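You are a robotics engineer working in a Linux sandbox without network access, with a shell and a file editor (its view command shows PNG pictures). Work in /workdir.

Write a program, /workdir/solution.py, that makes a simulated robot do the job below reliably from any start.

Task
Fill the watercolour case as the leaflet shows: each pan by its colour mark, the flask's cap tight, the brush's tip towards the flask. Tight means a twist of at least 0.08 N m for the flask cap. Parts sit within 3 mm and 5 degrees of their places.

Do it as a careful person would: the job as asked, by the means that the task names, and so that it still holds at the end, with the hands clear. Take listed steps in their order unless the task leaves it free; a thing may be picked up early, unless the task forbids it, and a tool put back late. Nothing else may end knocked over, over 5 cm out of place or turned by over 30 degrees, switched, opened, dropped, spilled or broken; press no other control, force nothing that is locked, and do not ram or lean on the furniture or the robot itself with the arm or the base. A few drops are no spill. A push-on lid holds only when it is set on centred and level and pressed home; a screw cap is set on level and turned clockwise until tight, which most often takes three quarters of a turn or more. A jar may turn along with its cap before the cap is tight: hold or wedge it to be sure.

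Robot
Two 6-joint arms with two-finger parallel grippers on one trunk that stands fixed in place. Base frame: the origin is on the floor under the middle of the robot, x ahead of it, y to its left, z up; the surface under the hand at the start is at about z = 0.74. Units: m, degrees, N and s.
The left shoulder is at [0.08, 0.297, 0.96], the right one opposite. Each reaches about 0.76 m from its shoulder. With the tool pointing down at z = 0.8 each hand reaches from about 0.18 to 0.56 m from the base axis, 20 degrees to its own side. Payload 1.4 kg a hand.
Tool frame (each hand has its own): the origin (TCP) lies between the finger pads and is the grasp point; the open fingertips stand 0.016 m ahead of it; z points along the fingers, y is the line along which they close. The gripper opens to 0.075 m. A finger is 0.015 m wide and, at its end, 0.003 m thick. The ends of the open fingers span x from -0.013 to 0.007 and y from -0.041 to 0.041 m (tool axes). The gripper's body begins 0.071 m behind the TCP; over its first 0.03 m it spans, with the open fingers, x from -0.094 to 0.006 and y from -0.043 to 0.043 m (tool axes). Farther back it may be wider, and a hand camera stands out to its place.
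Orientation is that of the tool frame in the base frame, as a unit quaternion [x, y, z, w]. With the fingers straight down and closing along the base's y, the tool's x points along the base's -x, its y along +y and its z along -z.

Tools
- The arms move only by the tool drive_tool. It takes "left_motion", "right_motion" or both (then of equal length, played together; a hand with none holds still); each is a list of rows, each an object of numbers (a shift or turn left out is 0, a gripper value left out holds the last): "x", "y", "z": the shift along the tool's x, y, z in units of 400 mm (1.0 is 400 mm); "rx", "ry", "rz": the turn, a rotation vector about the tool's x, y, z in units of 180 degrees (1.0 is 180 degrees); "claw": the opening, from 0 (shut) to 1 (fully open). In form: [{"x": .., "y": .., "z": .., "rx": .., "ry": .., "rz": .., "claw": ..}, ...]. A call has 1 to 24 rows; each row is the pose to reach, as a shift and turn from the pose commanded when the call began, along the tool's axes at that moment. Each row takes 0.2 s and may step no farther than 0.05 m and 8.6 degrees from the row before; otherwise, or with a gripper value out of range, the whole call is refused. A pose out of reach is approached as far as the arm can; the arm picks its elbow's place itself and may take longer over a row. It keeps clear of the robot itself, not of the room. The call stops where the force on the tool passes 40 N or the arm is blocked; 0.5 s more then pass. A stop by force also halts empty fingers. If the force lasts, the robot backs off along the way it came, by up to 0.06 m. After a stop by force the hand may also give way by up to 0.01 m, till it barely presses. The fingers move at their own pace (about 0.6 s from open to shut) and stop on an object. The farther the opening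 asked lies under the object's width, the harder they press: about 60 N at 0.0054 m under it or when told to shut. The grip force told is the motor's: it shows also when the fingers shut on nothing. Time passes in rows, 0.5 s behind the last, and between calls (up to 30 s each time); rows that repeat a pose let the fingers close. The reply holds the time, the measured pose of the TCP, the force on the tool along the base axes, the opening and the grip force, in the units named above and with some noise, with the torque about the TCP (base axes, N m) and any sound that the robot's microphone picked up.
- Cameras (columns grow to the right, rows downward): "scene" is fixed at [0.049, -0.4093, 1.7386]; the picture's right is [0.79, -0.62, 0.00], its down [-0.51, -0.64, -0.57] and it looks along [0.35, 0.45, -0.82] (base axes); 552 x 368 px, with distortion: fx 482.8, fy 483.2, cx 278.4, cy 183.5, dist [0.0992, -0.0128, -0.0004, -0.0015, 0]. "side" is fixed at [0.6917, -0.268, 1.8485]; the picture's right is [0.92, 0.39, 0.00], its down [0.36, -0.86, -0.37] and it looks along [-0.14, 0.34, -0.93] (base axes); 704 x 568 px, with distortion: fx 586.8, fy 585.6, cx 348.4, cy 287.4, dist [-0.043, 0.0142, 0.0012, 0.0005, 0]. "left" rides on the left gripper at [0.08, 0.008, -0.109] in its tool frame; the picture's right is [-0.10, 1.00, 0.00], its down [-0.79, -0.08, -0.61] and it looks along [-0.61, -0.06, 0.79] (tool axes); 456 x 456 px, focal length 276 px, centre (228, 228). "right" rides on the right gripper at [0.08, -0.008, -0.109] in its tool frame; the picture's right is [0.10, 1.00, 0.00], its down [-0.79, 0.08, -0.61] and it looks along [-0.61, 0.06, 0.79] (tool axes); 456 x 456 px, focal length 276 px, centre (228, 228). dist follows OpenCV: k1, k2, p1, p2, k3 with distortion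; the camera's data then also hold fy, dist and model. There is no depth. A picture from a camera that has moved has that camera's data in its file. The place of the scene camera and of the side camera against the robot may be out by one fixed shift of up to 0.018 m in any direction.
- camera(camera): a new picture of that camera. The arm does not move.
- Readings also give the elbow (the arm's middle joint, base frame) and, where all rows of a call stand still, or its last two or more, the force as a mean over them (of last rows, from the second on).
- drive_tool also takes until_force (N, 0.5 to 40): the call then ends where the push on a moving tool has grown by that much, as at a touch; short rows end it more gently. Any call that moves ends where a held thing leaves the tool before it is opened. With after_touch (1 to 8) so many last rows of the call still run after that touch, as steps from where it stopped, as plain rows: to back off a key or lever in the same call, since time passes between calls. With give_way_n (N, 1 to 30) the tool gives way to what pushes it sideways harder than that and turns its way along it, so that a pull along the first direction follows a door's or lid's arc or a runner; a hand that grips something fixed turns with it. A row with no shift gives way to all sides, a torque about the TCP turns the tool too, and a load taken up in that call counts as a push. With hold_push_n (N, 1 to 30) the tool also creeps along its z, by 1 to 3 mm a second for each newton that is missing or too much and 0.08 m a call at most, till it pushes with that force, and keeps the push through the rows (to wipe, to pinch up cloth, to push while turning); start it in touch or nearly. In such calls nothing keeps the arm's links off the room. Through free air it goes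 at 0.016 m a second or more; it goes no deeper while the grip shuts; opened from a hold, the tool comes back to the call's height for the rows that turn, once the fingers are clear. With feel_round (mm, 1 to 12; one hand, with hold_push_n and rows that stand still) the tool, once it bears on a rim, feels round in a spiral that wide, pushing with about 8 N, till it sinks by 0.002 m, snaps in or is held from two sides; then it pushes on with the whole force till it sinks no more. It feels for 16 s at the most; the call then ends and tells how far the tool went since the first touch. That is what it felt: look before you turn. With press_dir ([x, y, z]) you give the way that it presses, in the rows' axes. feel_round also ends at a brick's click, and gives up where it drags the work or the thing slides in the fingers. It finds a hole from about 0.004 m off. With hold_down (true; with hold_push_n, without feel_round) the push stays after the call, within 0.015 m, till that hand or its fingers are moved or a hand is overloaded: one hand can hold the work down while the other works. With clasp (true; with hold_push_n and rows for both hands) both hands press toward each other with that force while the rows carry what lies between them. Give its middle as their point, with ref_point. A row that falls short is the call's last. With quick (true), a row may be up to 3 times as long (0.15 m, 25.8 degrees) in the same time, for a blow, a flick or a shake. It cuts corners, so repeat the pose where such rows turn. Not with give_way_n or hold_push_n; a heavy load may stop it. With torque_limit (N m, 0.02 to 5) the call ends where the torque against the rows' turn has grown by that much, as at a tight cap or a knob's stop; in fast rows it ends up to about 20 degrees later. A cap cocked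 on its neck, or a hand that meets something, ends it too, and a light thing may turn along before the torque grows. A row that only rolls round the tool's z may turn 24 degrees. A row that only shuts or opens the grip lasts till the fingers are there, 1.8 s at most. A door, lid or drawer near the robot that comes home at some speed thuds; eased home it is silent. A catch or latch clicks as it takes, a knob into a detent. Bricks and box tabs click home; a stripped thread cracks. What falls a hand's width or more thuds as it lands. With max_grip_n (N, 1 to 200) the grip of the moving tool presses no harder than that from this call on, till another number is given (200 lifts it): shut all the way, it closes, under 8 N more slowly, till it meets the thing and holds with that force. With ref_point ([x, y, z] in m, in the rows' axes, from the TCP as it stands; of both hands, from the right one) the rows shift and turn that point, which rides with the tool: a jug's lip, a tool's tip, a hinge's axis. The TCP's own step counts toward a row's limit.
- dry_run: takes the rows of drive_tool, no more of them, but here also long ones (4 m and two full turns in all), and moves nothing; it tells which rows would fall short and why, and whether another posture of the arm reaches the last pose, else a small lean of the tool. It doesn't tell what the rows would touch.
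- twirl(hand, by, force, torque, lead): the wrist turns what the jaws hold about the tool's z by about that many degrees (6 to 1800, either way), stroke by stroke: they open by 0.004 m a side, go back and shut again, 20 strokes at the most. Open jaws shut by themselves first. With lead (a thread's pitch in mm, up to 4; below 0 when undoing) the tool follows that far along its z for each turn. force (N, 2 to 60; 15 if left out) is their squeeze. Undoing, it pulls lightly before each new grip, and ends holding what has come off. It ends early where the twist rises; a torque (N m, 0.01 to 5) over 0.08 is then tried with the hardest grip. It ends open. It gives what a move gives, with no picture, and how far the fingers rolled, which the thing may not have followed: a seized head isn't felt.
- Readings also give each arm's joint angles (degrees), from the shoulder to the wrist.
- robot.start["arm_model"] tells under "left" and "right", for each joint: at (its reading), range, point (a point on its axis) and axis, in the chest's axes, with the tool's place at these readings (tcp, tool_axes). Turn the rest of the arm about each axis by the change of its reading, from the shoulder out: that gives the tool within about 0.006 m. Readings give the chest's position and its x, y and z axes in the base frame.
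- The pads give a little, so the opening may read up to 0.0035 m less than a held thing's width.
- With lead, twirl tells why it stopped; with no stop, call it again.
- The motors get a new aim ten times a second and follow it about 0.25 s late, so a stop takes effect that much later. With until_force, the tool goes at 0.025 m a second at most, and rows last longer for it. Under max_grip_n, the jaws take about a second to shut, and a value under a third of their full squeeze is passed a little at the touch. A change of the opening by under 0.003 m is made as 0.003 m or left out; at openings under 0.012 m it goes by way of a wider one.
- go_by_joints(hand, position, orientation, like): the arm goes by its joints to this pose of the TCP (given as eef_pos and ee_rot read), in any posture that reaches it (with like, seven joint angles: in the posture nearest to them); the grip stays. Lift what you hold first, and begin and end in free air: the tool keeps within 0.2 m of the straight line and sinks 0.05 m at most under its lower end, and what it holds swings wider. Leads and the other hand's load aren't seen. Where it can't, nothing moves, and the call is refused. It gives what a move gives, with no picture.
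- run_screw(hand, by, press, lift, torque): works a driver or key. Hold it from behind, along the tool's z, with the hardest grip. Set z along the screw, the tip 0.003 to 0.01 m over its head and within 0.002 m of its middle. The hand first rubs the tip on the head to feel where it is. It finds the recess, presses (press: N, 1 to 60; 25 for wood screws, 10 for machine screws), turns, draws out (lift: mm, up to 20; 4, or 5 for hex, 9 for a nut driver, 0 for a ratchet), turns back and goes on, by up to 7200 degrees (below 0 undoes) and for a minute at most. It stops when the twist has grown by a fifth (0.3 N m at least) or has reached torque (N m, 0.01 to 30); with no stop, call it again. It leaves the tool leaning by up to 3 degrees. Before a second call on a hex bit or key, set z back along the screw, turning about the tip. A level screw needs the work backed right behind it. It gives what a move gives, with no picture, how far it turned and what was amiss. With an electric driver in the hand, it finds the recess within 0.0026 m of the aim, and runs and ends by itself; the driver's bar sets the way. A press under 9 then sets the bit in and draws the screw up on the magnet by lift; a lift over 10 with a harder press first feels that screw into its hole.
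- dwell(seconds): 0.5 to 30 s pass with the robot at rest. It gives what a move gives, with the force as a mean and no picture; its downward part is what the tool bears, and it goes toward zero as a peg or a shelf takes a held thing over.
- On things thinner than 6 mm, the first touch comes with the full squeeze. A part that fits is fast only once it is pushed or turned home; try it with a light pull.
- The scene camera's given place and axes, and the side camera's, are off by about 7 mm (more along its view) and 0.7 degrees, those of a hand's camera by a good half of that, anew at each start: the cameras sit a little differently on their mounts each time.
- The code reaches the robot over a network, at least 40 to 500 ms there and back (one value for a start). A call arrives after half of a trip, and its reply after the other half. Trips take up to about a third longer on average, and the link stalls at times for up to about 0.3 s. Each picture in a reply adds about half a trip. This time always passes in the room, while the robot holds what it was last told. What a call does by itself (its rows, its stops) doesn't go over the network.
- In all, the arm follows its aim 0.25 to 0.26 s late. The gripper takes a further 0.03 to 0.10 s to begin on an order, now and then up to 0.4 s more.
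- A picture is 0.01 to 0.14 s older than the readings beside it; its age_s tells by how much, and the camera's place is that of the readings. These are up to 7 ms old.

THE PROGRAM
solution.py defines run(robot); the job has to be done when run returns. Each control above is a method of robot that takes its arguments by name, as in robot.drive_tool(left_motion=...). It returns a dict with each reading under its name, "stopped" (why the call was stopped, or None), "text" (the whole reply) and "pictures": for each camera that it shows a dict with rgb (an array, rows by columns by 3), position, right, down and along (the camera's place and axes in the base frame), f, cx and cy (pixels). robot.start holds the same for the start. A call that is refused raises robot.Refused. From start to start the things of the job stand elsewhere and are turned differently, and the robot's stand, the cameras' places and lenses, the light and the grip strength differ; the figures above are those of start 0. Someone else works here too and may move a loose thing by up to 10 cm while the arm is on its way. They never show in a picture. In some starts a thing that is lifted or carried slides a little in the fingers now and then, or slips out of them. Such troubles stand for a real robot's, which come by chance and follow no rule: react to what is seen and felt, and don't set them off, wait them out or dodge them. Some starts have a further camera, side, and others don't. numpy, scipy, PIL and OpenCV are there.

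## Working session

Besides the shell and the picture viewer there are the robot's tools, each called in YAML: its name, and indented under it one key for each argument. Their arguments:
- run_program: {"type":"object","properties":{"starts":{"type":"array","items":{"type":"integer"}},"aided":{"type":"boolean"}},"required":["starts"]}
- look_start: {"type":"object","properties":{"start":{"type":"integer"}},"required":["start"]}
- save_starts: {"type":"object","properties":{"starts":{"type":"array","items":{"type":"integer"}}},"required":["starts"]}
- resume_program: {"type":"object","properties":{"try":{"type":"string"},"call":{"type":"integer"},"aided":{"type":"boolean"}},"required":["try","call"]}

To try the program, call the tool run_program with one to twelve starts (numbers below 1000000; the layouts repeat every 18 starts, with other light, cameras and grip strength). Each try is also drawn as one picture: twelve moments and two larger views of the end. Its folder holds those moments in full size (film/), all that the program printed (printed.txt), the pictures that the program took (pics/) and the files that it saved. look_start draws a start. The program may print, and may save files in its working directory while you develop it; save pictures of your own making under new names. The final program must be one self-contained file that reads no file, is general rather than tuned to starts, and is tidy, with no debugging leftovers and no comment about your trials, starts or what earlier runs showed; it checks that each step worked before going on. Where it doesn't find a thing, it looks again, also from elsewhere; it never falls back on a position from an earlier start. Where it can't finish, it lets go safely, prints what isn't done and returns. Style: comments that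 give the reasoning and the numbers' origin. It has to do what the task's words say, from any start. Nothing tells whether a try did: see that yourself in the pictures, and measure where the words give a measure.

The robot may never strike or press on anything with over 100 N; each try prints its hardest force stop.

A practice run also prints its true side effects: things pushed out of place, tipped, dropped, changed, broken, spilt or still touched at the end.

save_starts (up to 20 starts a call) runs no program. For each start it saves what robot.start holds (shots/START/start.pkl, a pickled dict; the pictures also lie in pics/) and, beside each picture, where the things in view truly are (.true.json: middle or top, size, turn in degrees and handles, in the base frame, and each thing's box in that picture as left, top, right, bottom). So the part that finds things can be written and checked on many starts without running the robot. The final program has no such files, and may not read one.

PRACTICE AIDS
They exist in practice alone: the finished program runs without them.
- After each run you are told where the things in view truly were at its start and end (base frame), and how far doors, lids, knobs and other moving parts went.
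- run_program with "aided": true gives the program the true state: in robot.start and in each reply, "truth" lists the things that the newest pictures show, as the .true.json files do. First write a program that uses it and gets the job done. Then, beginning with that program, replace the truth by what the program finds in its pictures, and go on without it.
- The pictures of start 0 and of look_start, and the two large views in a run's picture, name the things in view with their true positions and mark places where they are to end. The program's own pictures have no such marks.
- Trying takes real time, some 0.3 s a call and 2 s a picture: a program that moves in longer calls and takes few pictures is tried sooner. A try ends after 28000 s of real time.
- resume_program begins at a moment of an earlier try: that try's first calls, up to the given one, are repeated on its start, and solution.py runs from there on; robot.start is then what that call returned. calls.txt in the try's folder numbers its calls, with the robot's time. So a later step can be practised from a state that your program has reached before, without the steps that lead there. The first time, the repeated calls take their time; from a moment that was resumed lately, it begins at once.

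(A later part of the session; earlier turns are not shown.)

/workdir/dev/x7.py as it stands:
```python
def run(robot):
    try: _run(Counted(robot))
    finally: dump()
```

```bash
cd /workdir; cut -c1-170 runs/022_start101/printed.txt | grep -v "settle" | head -75
```

```text
  73 left True 0 off [0. 0. 0. 0. 0. 0.] mount [-5.6  2.4  1.2 -0.   0.  -0.3] 0.0 rms [0. 0. 0. 0. 0. 0.]
  73 right True 7 off [ 0.   0.  -0.3 -0.7 -1.7 -1.6] mount [-0.7  3.1  2.8  0.3  0.1 -0.3] -1.4 rms [1.  1.1 1.  0.1 0.1 0.1]
  73  calibrate 7 = None None
  73 CHECKPOINT calibrate (7,) t=114.1 cpu=6
  73  survey = None {'case': '(608.3,-25.9,0.0,147.0)', 'insert': '(638.9,304.2,8.7,-107.5)', 'flask': '(572.4,-270.1,-0.5,33.4)', 'cap': '(546.0,-340.4,-0.4,0.1)', 'brus
  73 CHECKPOINT survey () t=114.1 cpu=22
  73 > bring_case
  73   case_route = [way32(360.0,10.0,0.0,-173.0),[orange,blue]] 
  73  > set_aside orange []
  73   > pick orange 
  75     see p32 orange 20.0m 209.4m = True (411.2,95.6,2.1,56.7)true(411,108,0,59,t0)
  79     close_on <orange left w21 lean0 c1.5 gap20.0> = True 
  81     see_held <orange left w21 lean0 c1.5 gap20.0> p33 = fit39/0.85 [-0.2 -2.6  0.4  3.4 -0.1  0.1]
  81   < pick = <orange left w21 lean0 c1.5 gap20.0> 
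  82    carry <orange left w21 lean0 c1.5 gap20.0> (410.0,160.0,20.0,120.0) = True 
  85  < set_aside = True 
  85  > set_aside blue []
  85   > pick blue 
  87     see p34 blue 20.0m 209.4m = False (503.6,135.0,1.7,-61.0)true(490,167,0,-59,t0)
  87     see p34 blue 130.0m 3141.6m = True (493.3,159.6,0.4,-61.0)true(490,167,0,-59,t0)
  89     see p35 blue 20.0m 209.4m = True (491.5,161.3,2.2,-61.1)true(490,167,0,-59,t0)
  93     close_on <blue left w21 lean0 c1.5 gap20.4> = True 
  95     see_held <blue left w21 lean0 c1.5 gap20.0> p36 = fit39/0.93 [ 0.3  1.3  0.9 -1.6  0.5 -0.7]
  95   < pick = <blue left w21 lean0 c1.5 gap20.0> 
  96    carry <blue left w21 lean0 c1.5 gap20.0> (490.0,240.0,20.0,0.0) = True 
  99  < set_aside = True 
 102   view_case right = True (608.4,-26.0,0.0,146.8)true(601,-21,0,147,t0)
 104   see_base p38 (76.9,81.5,-709.3,0.0) = True (607.4,-24.7,-0.1,147.0)true(601,-21,0,147,t0)
 106   close_on <case right w7 lean10 c-6.6 gap6.7> = True 
 112   view_case right = True (393.5,1.9,0.0,-178.6)true(388,3,0,-179,t0)
 112   case_route = [None,[]] 
 112 < bring_case = True 
 112 CHECKPOINT bring_case () t=202.7 cpu=26
 134 left True 0 off [0. 0. 0. 0. 0. 0.] mount [-5.7  2.4  1.3 -0.   0.  -0.3] 0.0 rms [0. 0. 0. 0. 0. 0.]
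 134 right True 11 off [ 0.3 -0.  -0.2 -0.8 -1.8 -1.6] mount [-0.8  3.1  2.8  0.3  0.  -0.4] -1.2 rms [0.8 1.1 1.1 0.1 0.1 0.1]
 134  calibrate 4 = None None
 134 CHECKPOINT calibrate (4,) t=247.5 cpu=28
 134 > achieve insert
 134  > install insert
 134   > pick insert 
 138     see p50 insert 20.0m 209.4m = True (636.4,295.4,8.2,-107.4)true(626,294,0,-105,t0)
 143     close_on <insert left w8 lean25 c2.0 gap7.0> = True 
 145     see_held <insert left w8 lean25 c2.0 gap7.0> p51 = fit404/1.00 [ 0.5  2.2  1.2 -3.8 -1.4 -0.5]
 145   < pick = <insert left w8 lean25 c2.0 gap7.0> 
 145   > put_in <insert left w8 lean25 c2.0 gap7.0>
 146     carry <insert left w8 lean25 c2.0 gap7.0> (423.9,-15.7,42.0,-178.7) = True 
 147     see_held <insert left w8 lean25 c2.0 gap7.0> p52 = fit402/0.99 [-0.1 -0.   0.  -0.   0.1  0. ]
 147     see_base p52 (-30.0,18.0,-727.6,0.0) = False (393.5,1.6,0.0,-178.7)true(388,3,0,-179,t0)
 149     aim <insert left w8 lean25 c2.0 gap7.0> (-30.0,18.0,-727.6,0.0) 29.6m = False 
 149    > put_back <insert left w8 lean25 c2.0 gap7.0>
 150      carry <insert left w8 lean25 c2.0 gap7.0> (370.0,280.0,20.0,-150.0) = True 
 153    < put_back = None 
 153   < put_in = False 
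 153  < install = False 
 153  > install insert
 153   > pick insert 
 155     see p54 insert 20.0m 209.4m = True (384.7,278.5,3.1,-150.1)true(379,282,0,-148,t0)
 159     close_on <insert left w8 lean10 c0.2 gap7.0> = True 
 161     see_held <insert left w8 lean10 c0.2 gap7.0> p55 = fit393/1.00 [ 0.3  1.6  0.8 -2.2 -0.7 -0.3]
 161   < pick = <insert left w8 lean10 c0.2 gap7.0> 
 161   > put_in <insert left w8 lean10 c0.2 gap7.0>
 162     carry <insert left w8 lean10 c0.2 gap7.0> (423.9,-15.7,42.0,-178.7) = True 
 163     see_held <insert left w8 lean10 c0.2 gap7.0> p56 = fit391/0.99 [-0.   0.   0.  -0.   0.1  0. ]
 163     see_base p56 (-30.0,18.0,-727.6,0.0) = False (393.5,1.6,0.0,-178.7)true(388,3,0,-179,t0)
 165     aim <insert left w8 lean10 c0.2 gap7.0> (-30.0,18.0,-727.6,0.0) 29.6m = False 
 165    > put_back <insert left w8 lean10 c0.2 gap7.0>
 166      carry <insert left w8 lean10 c0.2 gap7.0> (370.0,280.0,20.0,180.0) = True 
 169    < put_back = None 
 169   < put_in = False 
 169  < install = False 
 169  > install insert
 169   > pick insert 
 171     see p58 insert 20.0m 209.4m = True (372.9,280.0,2.9,-180.0)true(367,284,0,-178,t0)
 175     close_on <insert left w8 lean10 c0.2 gap7.0> = True 
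 177     see_held <insert left w8 lean10 c0.2 gap7.0> p59 = fit391/1.00 [ 0.4  1.3  0.8 -0.6 -1.2 -0.3]
```

```bash
cd /workdir; f=runs/022_start102/printed.txt; grep -n "CHECKPOINT\|STOPPED\|tip_in\|lower\|tip_on\|screw\|sits.*False" $f | cut -c1-200 | head -80
```

```text
4:  71 CHECKPOINT calibrate (7,) t=104.0 cpu=5
6:  71 CHECKPOINT survey () t=104.0 cpu=21
34: 110 CHECKPOINT bring_case () t=191.8 cpu=24
38: 132 CHECKPOINT calibrate (4,) t=235.8 cpu=25
55: 149     lower <insert left w24 lean20 c1.9 gap23.2> (383.2,2.9,13.5,-61.9) = True [ 0.2 -1.2 -1.6 -0.2  0.2 -0.1]
61: 152 CHECKPOINT achieve ('insert',) t=260.6 cpu=26
76: 167     tip_in <yellow right w21 lean10 c0.2 gap20.0> (381.6,63.5,12.5,-62.1) = True [ 0.1 -0.7  2.9  0.2  0.3 -0. ]
82: 170 CHECKPOINT achieve ('yellow',) t=291.1 cpu=26
97: 185     tip_in <orange left w21 lean0 c0.0 gap20.0> (396.5,30.1,11.9,117.8) = True [ 0.2  0.5  3.9  0.4 -0.3  0. ]
103: 188 CHECKPOINT achieve ('orange',) t=321.6 cpu=27
118: 206     tip_in <red left w21 lean0 c0.0 gap20.0> (413.6,-2.1,12.8,-62.1) = True [-1.1 -1.   0.1  0.7 -0.3 -0. ]
124: 209 CHECKPOINT achieve ('red',) t=351.9 cpu=27
139: 229     tip_in <purple right w21 lean5 c0.1 gap20.0> (430.6,-31.8,11.7,-62.0) = True [ 0.8 -0.   2.1  0.5  0.3  0.2]
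145: 232 CHECKPOINT achieve ('purple',) t=388.7 cpu=28
160: 249     tip_in <blue left w21 lean0 c0.0 gap20.0> (334.7,38.5,11.4,-62.0) = False [ 0.5 -1.1  5.5  0.3  0.1  0.2]
165: 256     tip_in <blue left w21 lean0 c0.0 gap20.0> (333.8,39.1,12.6,-61.7) = True [ 1.5 -0.   2.1 -0.6 -0.2  0.2]
171: 259 CHECKPOINT achieve ('blue',) t=430.2 cpu=28
186: 275     tip_in <green right w32 lean10 c0.5 gap30.8> (353.1,9.9,11.9,-62.0) = False [ 0.  -0.5  7.8  0.1  0.6 -0.3]
191: 284     tip_in <green right w32 lean10 c0.5 gap30.8> (353.5,10.1,12.8,-62.1) = False [-0.3 -1.   7.1 -0.   0.6 -0.1]
196: 293     tip_in <green right w32 lean10 c0.5 gap30.8> (353.7,10.3,12.4,-62.1) = False [-0.6  0.8  7.5  0.3  0.3 -0.2]
215: 313     tip_in <green right w32 lean10 c0.5 gap30.8> (353.9,9.1,11.8,-62.3) = False [-1.6  0.1  8.2 -0.4  0.6 -0.1]
220: 322     tip_in <green right w32 lean10 c0.5 gap30.8> (354.0,9.8,12.6,-62.1) = False [-1.3 -0.   7.4 -0.4  0.5 -0.1]
225: 331     tip_in <green right w32 lean10 c0.5 gap30.8> (354.0,10.2,12.3,-62.2) = False [-1.4  0.1  7.5 -0.4  0.6 -0. ]
244: 351     tip_in <green right w32 lean10 c0.5 gap30.8> (354.7,9.0,11.6,-62.2) = False [-1.3  0.1  7.8 -0.4  1.  -0. ]
249: 360     tip_in <green right w32 lean10 c0.5 gap30.8> (353.8,10.1,12.3,-61.9) = False [ 0.2  0.2  7.3 -0.3  0.4  0.1]
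254: 368     tip_in <green right w32 lean10 c0.5 gap30.8> (353.9,10.3,12.6,-61.9) = False [-1.9  0.1  6.9 -0.1  0.7  0. ]
273: 388     tip_in <green right w32 lean10 c0.5 gap30.8> (354.6,9.3,11.5,-62.0) = False [-1.2  0.   8.2 -0.2  0.4  0.1]
278: 397     tip_in <green right w32 lean10 c0.5 gap30.8> (354.3,10.0,12.4,-61.9) = False [-1.5 -0.3  7.4 -0.2  0.7  0. ]
283: 405     tip_in <green right w32 lean10 c0.5 gap30.8> (354.3,10.0,12.4,-61.8) = False [-1.6 -0.1  7.4 -0.6  0.8 -0.3]
302: 425     tip_in <green right w32 lean10 c0.5 gap30.8> (355.3,8.7,11.8,-62.1) = False [-1.6  1.8  7.8  0.6  0.7 -0.1]
307: 434     tip_in <green right w32 lean10 c0.5 gap30.8> (354.8,9.7,12.5,-61.9) = False [-1.5  1.3  7.1  0.4  0.7 -0.2]
312: 440     tip_in <green right w32 lean10 c0.5 gap30.8> (354.1,9.8,12.5,-61.8) = False [-1.6 -0.5  6.8  0.2  1.  -0.4]
331: 459     tip_in <green right w32 lean10 c0.5 gap30.8> (354.7,9.1,11.7,-62.0) = False [ 0.5  0.7  7.4  0.3 -0.  -0. ]
336: 467     tip_in <green right w32 lean10 c0.5 gap30.8> (354.5,9.8,12.6,-61.9) = True [ 1.6 -1.8  2.3 -0.2 -0.  -0.1]
342: 470 CHECKPOINT achieve ('green',) t=729.6 cpu=32
357: 490     tip_in <brown right w32 lean5 c0.4 gap30.8> (369.4,-22.7,11.2,-62.1) = True [ 0.6  0.1  2.  -0.6 -0.3 -0.1]
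363: 493 CHECKPOINT achieve ('brown',) t=766.1 cpu=32
378: 513     tip_in <black left w21 lean5 c0.1 gap20.0> (385.8,-57.1,12.5,117.9) = True [ 0.8 -0.5  3.2 -0.3  0.2 -0.1]
384: 516 CHECKPOINT achieve ('black',) t=803.1 cpu=33
399: 535     tip_in <flask right w32 lean0 c0.0 gap31.3> (450.6,-94.3,11.5,118.3) = True [-1.8  2.   0.7  0.1  0.6 -0.2]
405: 538 CHECKPOINT achieve ('flask',) t=839.8 cpu=33
420:   tip_on [ 3.3  0.2  2.9 -0.1 11.9 -0.2]
421:   tip_on [ 0.7 -0.3  3.  -0.3 11.  -0.1]
422:   tip_on [-0.5  0.7  1.   0.1 -0.3 -0.3]
423:   tip_on [-0.1  0.7 -0.5 -0.1 -0.1  0.2]
424: 555     tip_on <cap right w29 lean0 c0.6 gap27.3> (448.3,-93.0,56.3,-151.9) = True [-0.1  0.7 -0.5 -0.1 -0.1  0.2]
425: 556    STOPPED twirl the arm has no room for the strokes
429: 558     screw <cap right w29 lean0 c0.6 gap75.1> = False 
447:   tip_on [  2.    1.5   9.1 -10.8   5.9  -0. ]
448:   tip_on [ -1.4  -4.5   9.6 -11.1   6.    0.1]
449:   tip_on [-2.8 -9.1 10.  -1.9  0.4  0.2]
450:   tip_on [-3.3 -8.9  9.3 -2.4  0.6  0. ]
451: 577     tip_on <cap right w29 lean0 c0.7 gap27.3> (452.6,-91.2,56.7,148.0) = False [-3.3 -8.9  9.3 -2.4  0.6  0. ]
456:   tip_on [  1.    1.4   9.9 -10.9   6.4  -0. ]
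457:   tip_on [ -2.5  -4.7   9.7 -10.8   6.   -0.1]
458:   tip_on [-3.6 -8.5 10.  -1.8  0.5  0.2]
459:   tip_on [-4.2 -8.3  9.2 -2.   0.6  0.1]
460: 585     tip_on <cap right w29 lean0 c0.7 gap27.3> (451.8,-89.9,56.4,148.2) = False [-4.2 -8.3  9.2 -2.   0.6  0.1]
465:   tip_on [  1.1   1.3   9.6 -10.6   6.4  -0.1]
466:   tip_on [ -1.9  -4.1   9.8 -11.    6.5   0. ]
467:   tip_on [-3.7 -8.8  9.9 -2.   0.6 -0.1]
468:   tip_on [-4.7 -8.3  9.  -2.3  0.7 -0.1]
469: 592     tip_on <cap right w29 lean0 c0.7 gap27.3> (452.0,-89.8,56.6,148.3) = False [-4.7 -8.3  9.  -2.3  0.7 -0.1]
486: 672 CHECKPOINT achieve ('cap',) t=1206.6 cpu=37
505: 692     lower <brush right w10 lean22 c1.7 gap8.1> (324.2,-39.2,22.9,-61.7) = True [ 0.2 -0.5  1.2 -0.1  0.   0.1]
511: 695 CHECKPOINT achieve ('brush',) t=1246.7 cpu=37
532: 697   sits p166 flask = False fit4/0.13 [-0.3 -0.6 -0.1  0.1 -0.3  0. ] true(447,-207,0,-93,t0)
534: 697   sits p166 cap = False fit10/0.23 [ 0.  -0.8 -0.2  0.   0.  -0. ] true(447,-207,44,7,t0)
538: 699   sits p167 flask = False fit9/0.43 [ 0.2  0.2 -0.1  0.1 -0.2 -0.2] true(447,-207,0,-93,t0)
540: 701   sits p168 flask = False fit3/0.10 [ 0.4  0.3  0.1 -0.1  0.1 -0. ] true(447,-207,0,-93,t0)
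542: 703   sits p169 flask = False fit5/0.17 [-0.   0.  -0.   0.  -0.  -0.1] true(447,-207,0,-93,t0)
544: 705   sits p170 cap = False fit7/0.17 [-0.2  0.4  0.1 -0.  -0.  -0. ] true(447,-207,44,7,t0)
546: 707   sits p171 cap = False fit11/0.25 [-0.2  0.9  0.3 -0.1 -0.   0. ] true(447,-207,44,7,t0)
548: 709   sits p172 cap = False fit9/0.20 [-0.2 -0.1  0.   0.  -0.  -0. ] true(447,-207,44,7,t0)
582: 722 CHECKPOINT achieve ('flask',) t=1282.2 cpu=40
637: 736 CHECKPOINT achieve ('flask',) t=1300.2 cpu=41
```

```bash
cd /workdir; ls; wc -l parts/*.py dev/hooks.py dev/x7.py; cat dev/build.sh; cat parts/p1_geom.py parts/p2_vision.py
```

```text
dev
parts
pics
runs
shots
solution.py
start0
   147 parts/p1_geom.py
   278 parts/p2_vision.py
   162 parts/p3_models.py
   197 parts/p4_hand.py
   348 parts/p5_find.py
   239 parts/p6_plan.py
   199 parts/p7_job.py
   204 parts/p8_steps.py
   120 dev/hooks.py
     3 dev/x7.py
  1897 total
cd /workdir/parts; cat p[0-9]*.py > /workdir/dev/lib.py
if [ -n "$1" ]; then cat /workdir/dev/lib.py /workdir/dev/hooks.py /workdir/dev/$1 > /workdir/solution.py; fi
import copy
import functools
import itertools

import cv2
import numpy as np
from scipy.optimize import least_squares, linear_sum_assignment
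from scipy.spatial.transform import Rotation

MM = 1e-3
DEG = np.pi / 180
UP = np.array([0.0, 0.0, 1.0])


# ---------------------------------------------------------------- poses (4 x 4 matrices)

def pose(R=None, p=(0, 0, 0)):
    T = np.eye(4)
    if R is not None:
        T[:3, :3] = R
    T[:3, 3] = p
    return T


def shift(x=0.0, y=0.0, z=0.0):
    return pose(None, (x, y, z))


def turn(axis, angle):
    """Turn about the x, y or z axis."""
    i, j = {'x': (1, 2), 'y': (2, 0), 'z': (0, 1)}[axis]
    T = np.eye(4)
    T[i, i] = T[j, j] = np.cos(angle)
    T[j, i] = np.sin(angle)
    T[i, j] = -T[j, i]
    return T


def flat(x, y, z, yaw):
    """Pose of a thing that stands level."""
    return shift(x, y, z) @ turn('z', yaw)


def inv(T):
    return pose(T[:3, :3].T, -T[:3, :3].T @ T[:3, 3])


def apply(T, points):
    return np.asarray(points) @ T[:3, :3].T + T[:3, 3]


def from_vec(v):
    """Pose from a shift and a rotation vector."""
    return pose(cv2.Rodrigues(np.array(v[3:6], float))[0], v[:3])


def to_vec(T):
    return np.r_[T[:3, 3], Rotation.from_matrix(T[:3, :3]).as_rotvec()]


def adjoint(T):
    """Turns a small shift and turn in the axes of the frame T into one in the outer axes."""
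    R = T[:3, :3]
    return np.block([[R, np.cross(T[:3, 3], R.T).T], [np.zeros((3, 3)), R]])


def yaw_of(T):
    return np.arctan2(T[1, 0] - T[0, 1], T[0, 0] + T[1, 1])


def tilt_of(T):
    return np.arccos(np.clip(T[2, 2], -1, 1))


def level(T):
    return flat(*T[:3, 3], yaw_of(T))


def wrap(angle, period=2 * np.pi):
    return (angle + period / 2) % period - period / 2


def norm(v):
    return np.linalg.norm(v, axis=-1)


def unit(v):
    v = np.asarray(v, float)
    return v / np.maximum(norm(v), 1e-12)[..., None]


def between(A, B, share):
    """The pose a share of the way from A to B."""
    return A @ from_vec(share * to_vec(inv(A) @ B))


# ---------------------------------------------------------------- the arms' geometry
# Link sizes and joint ranges are those of robot.start["arm_model"]. The six angles are: azimuth,
# shoulder, elbow, wrist pitch, wrist yaw and roll, with the same sense for both arms.

ARM_BASE = {'left': np.array([0.06, 0.3, 0.96]), 'right': np.array([0.06, -0.3, 0.96])}
SHOULDER_OUT, UPPER_ARM, FOREARM, WRIST_LINK = 0.02, 0.264, (0.245, 0.06), 0.074
TCP_OUT, TCP_AHEAD = 0.044, 0.1663       # the TCP from where the last two axes cross
FINGERS_DOWN = pose(np.diag([-1.0, 1.0, -1.0]))
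JOINT_LOW = np.array([-140, -88, 14, -88, -88, -118]) * DEG    # the elbow is straight at 14 degrees
JOINT_HIGH = np.array([140, 118, 175, 88, 88, 118]) * DEG


def joint_frames(side, q):
    """Frames at the six joints and of the tool."""
    links = [pose(None, ARM_BASE[side]) @ turn('z', q[0]),
             shift(SHOULDER_OUT) @ turn('y', q[1]),
             shift(z=UPPER_ARM) @ turn('y', q[2] - np.pi / 2),
             shift(FOREARM[0], 0, FOREARM[1]) @ turn('y', q[3] - np.pi / 2),
             shift(z=-WRIST_LINK) @ turn('x', q[4]),
             turn('z', q[5]),
             shift(-TCP_OUT, 0, -TCP_AHEAD) @ FINGERS_DOWN]
    return list(itertools.accumulate(links, np.matmul))


def forward(side, q):
    return joint_frames(side, q)[-1]


def joints_for(side, T):
    """Joint angles for one tool pose or a stack of them; beyond the arm's length the elbow comes out straight."""
    x, z = T[..., :3, 0], T[..., :3, 2]
    wrist = T[..., :3, 3] - TCP_OUT * x - TCP_AHEAD * z - ARM_BASE[side]
    azimuth = np.arctan2(wrist[..., 1], wrist[..., 0])
    c, s = np.cos(azimuth), np.sin(azimuth)
    wrist_yaw = np.arcsin(np.clip(c * z[..., 1] - s * z[..., 0], -1, 1))
    pitch = np.arctan2(-(c * z[..., 0] + s * z[..., 1]), -z[..., 2])
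    out = np.hypot(wrist[..., 0], wrist[..., 1]) - SHOULDER_OUT + WRIST_LINK * np.sin(pitch)
    up = wrist[..., 2] + WRIST_LINK * np.cos(pitch)
    forearm = np.hypot(*FOREARM)
    bend = np.arccos(np.clip((out ** 2 + up ** 2 - UPPER_ARM ** 2 - forearm ** 2) / (2 * UPPER_ARM * forearm), -1, 1))
    shoulder = np.arctan2(out, up) - np.arctan2(forearm * np.sin(bend), UPPER_ARM + forearm * np.cos(bend))
    elbow = bend + np.arctan2(FOREARM[1], FOREARM[0])
    ahead = np.stack([c * np.cos(pitch), s * np.cos(pitch), -np.sin(pitch)], -1)
    roll = np.arctan2(-(ahead * T[..., :3, 1]).sum(-1), -(ahead * x).sum(-1))
    return np.stack([azimuth, shoulder, elbow, pitch - shoulder - elbow + np.pi, wrist_yaw, roll], -1)


def tool_pose(p, heading, lean=0.0, side_lean=0.0):
    """Fingers down with the camera behind them as seen along heading; lean swings the tips ahead."""
    return flat(*p, heading) @ turn('y', -lean) @ turn('x', side_lean) @ FINGERS_DOWN


# ---------------------------------------------------------------- pictures and edge fitting

# Mixes of red, green and blue in which a thing stands out from what is round it.
CHANNELS = {'red': (1.0, 0.0, 0.0), 'blue': (0.0, 0.25, 0.75),
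            'cold': (-1.0, 0.0, 1.0), 'crimson': (1.0, -1.3, 0.0)}


class Picture:
    """One camera picture with its lens; points are given in the camera's own frame."""

    def __init__(self, data, calibration=None):
        self.raw = np.asarray(data['rgb'])
        axes = np.array([data['right'], data['down'], data['along']], float).T
        self.given = pose(Rotation.from_matrix(axes).as_matrix(), data['position'])
        self.focal = np.array([data['f'], data.get('fy', data['f'])], float)
        self.centre = np.array([data['cx'], data['cy']], float) - 0.5     # pixel middles are whole numbers here
        self.dist = np.array(data.get('dist', np.zeros(5)), float)
        self.clear = np.ones(self.raw.shape[:2], np.uint8)               # 0 where the robot hides the view
        self._channels, self.calibration = {}, calibration
        if calibration:
            self.q = joints_for(calibration.side, self.given @ inv(calibration.given_mount))

    @property
    def T(self):
        """The camera's true pose, as well as it is known by now."""
        return self.calibration.tool(self.q) @ self.calibration.mount

    def rgb(self):
        """Freed of the camera's own brightness and colour cast."""
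        return (self.raw * self.calibration.gain).astype(np.float32)

    def channel(self, name):
        if name not in self._channels:
            self._channels[name] = (self.rgb.min(2) if name == 'white'
                                    else self.rgb @ np.array(CHANNELS[name], np.float32))
        return self._channels[name]

    def project(self, points):
        xy = points[..., :2] / np.maximum(points[..., 2:], 1e-3)
        if self.dist.any():
            k1, k2, p1, p2, k3 = self.dist
            x, y = xy[..., 0], xy[..., 1]
            r2 = np.minimum(x * x + y * y, 1.5)      # the polynomial folds back far outside the picture
            grow = 1 + r2 * (k1 + r2 * (k2 + r2 * k3))
            xy = np.stack([x * grow + 2 * p1 * x * y + p2 * (r2 + 2 * x * x),
                           y * grow + 2 * p2 * x * y + p1 * (r2 + 2 * y * y)], -1)
        return xy * self.focal + self.centre

    def rays(self, pixels):
        pixels = np.asarray(pixels, float)
        xy = (pixels - self.centre) / self.focal
        for _ in range(6 if self.dist.any() else 0):
            xy = xy + (pixels - self.project(np.insert(xy, 2, 1.0, -1))) / self.focal
        return np.insert(xy, 2, 1.0, -1)

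    def sees(self, points, border=3):
        pixels = self.project(points)
        size = np.array(self.clear.shape[::-1])
        inside = (points[..., 2] > 0.02) & (pixels >= border).all(-1) & (pixels <= size - 1 - border).all(-1)
        at = np.clip(np.rint(pixels), 0, size - 1).astype(int)
        return inside & (self.clear[at[..., 1], at[..., 0]] > 0)

    def cover(self, points, margin=2):
        """Mark the outline of a convex body as hidden."""
        hull = cv2.convexHull(np.rint(np.clip(self.project(points), -3000, 3000)).astype(np.int32))
        cv2.fillConvexPoly(self.clear, hull, 0)
        cv2.polylines(self.clear, [hull], True, 0, 2 * margin + 1)

    def without(self, bodies):
        """The same picture with these convex bodies (corners in the base frame) marked as hidden."""
        other, back = copy.copy(self), inv(self.T)
        other.clear = self.clear.copy()
        for corners in bodies:
            if apply(back, corners)[:, 2].min() > 0.02:
                other.cover(apply(back, corners))
        return other

    def colour(self, points):
        """Median colour at those of the points that are in view, or None."""
        points = points[self.sees(points, 1)]
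        return np.median(sample(self.rgb, self.project(points)[None])[0], 0) if len(points) else None


def sample(image, pixels, how=cv2.INTER_LINEAR):
    return cv2.remap(image, np.asarray(pixels, np.float32), None, how, borderMode=cv2.BORDER_REPLICATE)


SIDES = np.array([(1.0, 0, 0), (0, 1.0, 0), (-1.0, 0, 0), (0, -1.0, 0)])


def faces(out, least=0.15):
    """An upright face with this normal shows if the eye is that far in front of it for its height."""
    return out - least * UP


class Edges:
    """Points on a thing's edges, each with the edge's direction, the way to its brighter side, the
    channel in which that holds, the part it belongs to and the sides from which it can be seen."""

    def __init__(self):
        self.rows, self.boxes = [], []

    def point(self, at, along, bright, channel, part, when=()):
        self.rows.append((at, along, np.array(bright, float), channel, part, (*when, UP, UP)[:2]))

    def line(self, a, b, bright, channel, part, when=(), step=3 * MM, trim=1.5 * MM):
        a, b = np.array(a, float), np.array(b, float)
        along, length = unit(b - a), norm(b - a) - 2 * trim
        count = max(2, int(round(length / step)))
        for s in (np.arange(count) + 0.5) / count:
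            self.point(a + along * (trim + s * length), along, bright, channel, part, when)
        return self

    def side(self, centre, half, out, *look, **spacing):
        """That side of a level rectangle which lies towards out."""
        middle, reach = centre + out * (*half, 0), np.cross(UP, out) * (*half, 0)
        return self.line(middle - reach, middle + reach, *look, **spacing)

    def rectangle(self, centre, half, inside_bright, channel, part, **spacing):
        for out in SIDES:
            self.side(centre, half, out, -out if inside_bright else out, channel, part, **spacing)
        return self

    def circle(self, centre, radius, inside_bright, channel, part, count=32, when=lambda out: ()):
        for angle in np.arange(count) * 2 * np.pi / count:
            out = np.array([np.cos(angle), np.sin(angle), 0.0])
            self.point(centre + radius * out, np.cross(UP, out), -out if inside_bright else out, channel, part,
                       when(out))
        return self

    def box(self, centre, half):
        """A solid part that can hide edges."""
        self.boxes.append((np.array(centre, float), np.array(half, float)))
        return self

    def done(self):
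        self.points, self.along, self.bright, self.channels, self.parts, self.when = map(np.array, zip(*self.rows))
        return self

    def above(self, height):
        """Only the edges that still show when the thing is sunk this deep into something."""
        other = Edges()
        other.rows, other.boxes = [row for row in self.rows if row[0][2] > height], self.boxes
        return other.done()

    def unhidden(self, eye):
        """Which points can be seen from eye (in the thing's frame) past the thing's own solid parts."""
        ray = unit(eye - self.points) + 1e-9
        seen = ((self.when * ray[:, None]).sum(-1) > 0).all(1)
        for centre, half in self.boxes:
            a, b = (centre - half - self.points) / ray, (centre + half - self.points) / ray
            enter, leave = np.minimum(a, b).max(1), np.maximum(a, b).min(1)
            seen &= ~((leave > enter) & (leave > 2 * MM))
        return seen


def box_corners(centre, half):
    return np.array(centre) + np.array(list(itertools.product((-1, 1), repeat=3))) * half


def edge_pixels(picture, T, edges):
    """For a thing at T in the camera's frame: the edge points in view, their pixels and their normals."""
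    points = apply(T, edges.points)
    index = np.flatnonzero(picture.sees(points) & edges.unhidden(inv(T)[:3, 3]))
    points = points[index]
    pixels = picture.project(points)
    along = unit(picture.project(points + 0.1 * MM * edges.along[index] @ T[:3, :3].T) - pixels)
    normal = along[:, ::-1] * (1, -1)
    bright = picture.project(points + 0.1 * MM * edges.bright[index] @ T[:3, :3].T) - pixels
    return index, pixels, normal * np.where((bright * normal).sum(1) < 0, -1, 1)[:, None]


def find_steps(picture, channels, pixels, normal, reach):
    """Offset along each normal of the clearest dark-to-bright step within reach pixels, and its slope."""
    offsets = np.arange(-reach - 1.0, reach + 1.01, 0.25)
    line = pixels[:, None] + offsets[:, None] * normal[:, None]
    along = (normal[:, ::-1] * (1, -1))[:, None]
    profile = np.zeros(line.shape[:2], np.float32)
    for name in set(channels):
        rows = channels == name
        for aside in (-1.0, 0.0, 1.0):
            profile[rows] += sample(picture.channel(name), line[rows] + aside * along[rows], cv2.INTER_CUBIC) / 3
    slope = profile[:, 4:] - profile[:, :-4]            # grey levels over one pixel
    offsets, middle = offsets[3:-3], slope[:, 1:-1]
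    peak = (middle >= slope[:, :-2]) & (middle > slope[:, 2:])
    best = np.argmax(np.where(peak, middle, 0) * np.exp(-0.5 * (offsets / reach) ** 2), 1)
    rows = np.arange(len(best))
    low, top, high = slope[rows, best], slope[rows, best + 1], slope[rows, best + 2]
    fine = np.clip(0.5 * (high - low) / np.maximum(2 * top - low - high, 1e-6), -1, 1)
    return offsets[best] + 0.25 * fine, np.where(peak[rows, best], top, 0)


class Fit:
    """A thing's pose T in a camera's frame. count edge points agree with it: that is share of those in
    view, and whole of those that face the camera."""

    def __init__(self, T, information=np.zeros((6, 6)), good=(), parts=(), possible=1):
        self.T, self.information = T, information
        self.count = int(np.sum(good))
        self.share, self.whole = self.count / max(len(good), 1), self.count / possible
        self.parts = {part: (good[parts == part].sum(), (parts == part).sum()) for part in set(parts)}

    def covariance(self):
        """Errors of neighbouring edge points go together, so the formal scatter is doubled and has a floor."""
        return 4 * np.linalg.inv(self.information + np.eye(6)) + np.diag(np.repeat((0.3 * MM, 0.05 * DEG), 3) ** 2)


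def fit_edges(picture, edges, T, sigma, reaches=(6, 4, 2.5, 1.5, 1.5), prior=None, least_slope=4.0):
    """Move the pose T till the model's edges lie on the picture's. sigma tells how far (shift and turn, in
    the thing's axes) the pose may plausibly lie from the prior. Blur and shade make bright things look a
    fraction of a pixel larger or smaller, which must not pass for nearness: that is a seventh unknown."""
    prior, bloom = T if prior is None else prior, 0.0
    stiffness = np.diag(1 / np.square(np.r_[sigma, 0.15]))
    for reach in reaches:
        index, pixels, normal = edge_pixels(picture, T, edges)
        if len(index) < 8:
            return Fit(T)
        offset, slope = find_steps(picture, edges.channels[index], pixels, normal, reach)
        goal, points = pixels + offset[:, None] * normal, edges.points[index]
        trust = np.clip(slope / (4 * least_slope), 0, 1) * (slope > least_slope)
        noise = max(0.25, reach / 4 - 0.15)        # pixels; a quarter pixel is the scatter on a clean edge
        for _ in range(4):
            pixels = picture.project(apply(T, points))
            miss = ((goal - pixels) * normal).sum(1) - bloom
            moves = [np.broadcast_to(e, points.shape) for e in np.eye(3)] + [np.cross(e, points) for e in np.eye(3)]
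            J = np.stack([((picture.project(apply(T, points + 1e-6 * move)) - pixels) * normal).sum(1) / 1e-6
                          for move in moves] + [np.ones(len(points))], 1)
            weight = trust / (1 + (miss / (1.5 * noise)) ** 2) ** 2 / noise ** 2
            information = J.T @ (J * weight[:, None])
            step = np.linalg.solve(information + stiffness,
                                   J.T @ (weight * miss) + stiffness @ np.r_[to_vec(inv(T) @ prior), -bloom])
            T, bloom = T @ from_vec(step[:6]), bloom + step[6]
    good = (slope > least_slope) & (abs(miss) < 0.8)
    information = information[:6, :6] - np.outer(information[6, :6], information[6, :6]) / (information + stiffness)[6, 6]
    return Fit(T, information, good, edges.parts[index], max(edges.unhidden(inv(T)[:3, 3]).sum(), len(index)))


def search_edges(picture, kind, T, span, yaws, keep):
    """The best few poses within span of T in its own plane. The picture is laid out flat at the height of
    the thing's top face, and the slopes in it are matched with that face's edges for each of the yaws."""
    edges, cell = kind.edges, kind.cell
    use = (abs(edges.points[:, 2] - kind.top) < 0.5 * MM) & (edges.bright[:, 2] == 0)
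    points, bright = edges.points[use] / cell, unit(edges.bright[use])
    arm, half = int(norm(points[:, :2]).max()) + 2, int(span / cell) + 1
    ticks = np.arange(-arm - half, arm + half + 1) * cell
    grid = apply(T, np.stack(np.broadcast_arrays(ticks, ticks[:, None], kind.top), -1))
    seen = cv2.erode(picture.sees(grid).astype(np.float32), np.ones((3, 3)))
    if not seen.any():
        return []
    pixels_per_cell = cell * picture.focal[0] / np.median(grid[seen > 0, 2])
    view = sample(cv2.GaussianBlur(picture.channel(kind.channel), (0, 0), max(0.3, 0.4 * pixels_per_cell)),
                  picture.project(grid))
    view = cv2.GaussianBlur(view, (0, 0), 0.7)
    slope = np.dstack([cv2.Sobel(view, cv2.CV_32F, 1, 0), cv2.Sobel(view, cv2.CV_32F, 0, 1)]) / 8
    # Slopes saturate at a few times the pictures' grain, so that the light hardly matters; a point that
    # is in view and finds no slope counts against the pose.
    field = np.dstack([slope / (norm(slope)[..., None] + 4.0), np.full_like(seen, -0.2)]) * seen[..., None]
    size = cv2.getOptimalDFTSize(len(ticks))
    spectra = [cv2.dft(np.pad(layer, (0, size - len(ticks)))) for layer in cv2.split(field)]
    scores = []
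    for yaw in yaws:
        R = turn('z', yaw)[:2, :2]
        at, weight = points[:, :2] @ R.T + arm, np.insert(bright[:, :2] @ R.T, 2, 1.0, 1) / len(points)
        stencil = np.zeros((3, size, size), np.float32)
        for corner in itertools.product((0, 1), repeat=2):
            cells = np.floor(at).astype(int) + corner
            np.add.at(stencil, (slice(None), cells[:, 1], cells[:, 0]), weight.T * np.prod(1 - abs(at - cells), 1))
        product = sum(cv2.mulSpectrums(a, cv2.dft(b), 0, conjB=True) for a, b in zip(spectra, stencil))
        scores.append(cv2.idft(product, flags=cv2.DFT_SCALE | cv2.DFT_REAL_OUTPUT)[:2 * half + 1, :2 * half + 1].copy())
    score, best_yaw = np.max(scores, 0), np.argmax(scores, 0)
    found = []
    while len(found) < keep and score.max() > 0.08:
        row, column = np.unravel_index(score.argmax(), score.shape)
        found.append(T @ flat((column - half) * cell, (row - half) * cell, 0, yaws[best_yaw[row, column]]))
        cv2.circle(score, (int(column), int(row)), int(10 * MM / cell), 0, -1)
    return found
```

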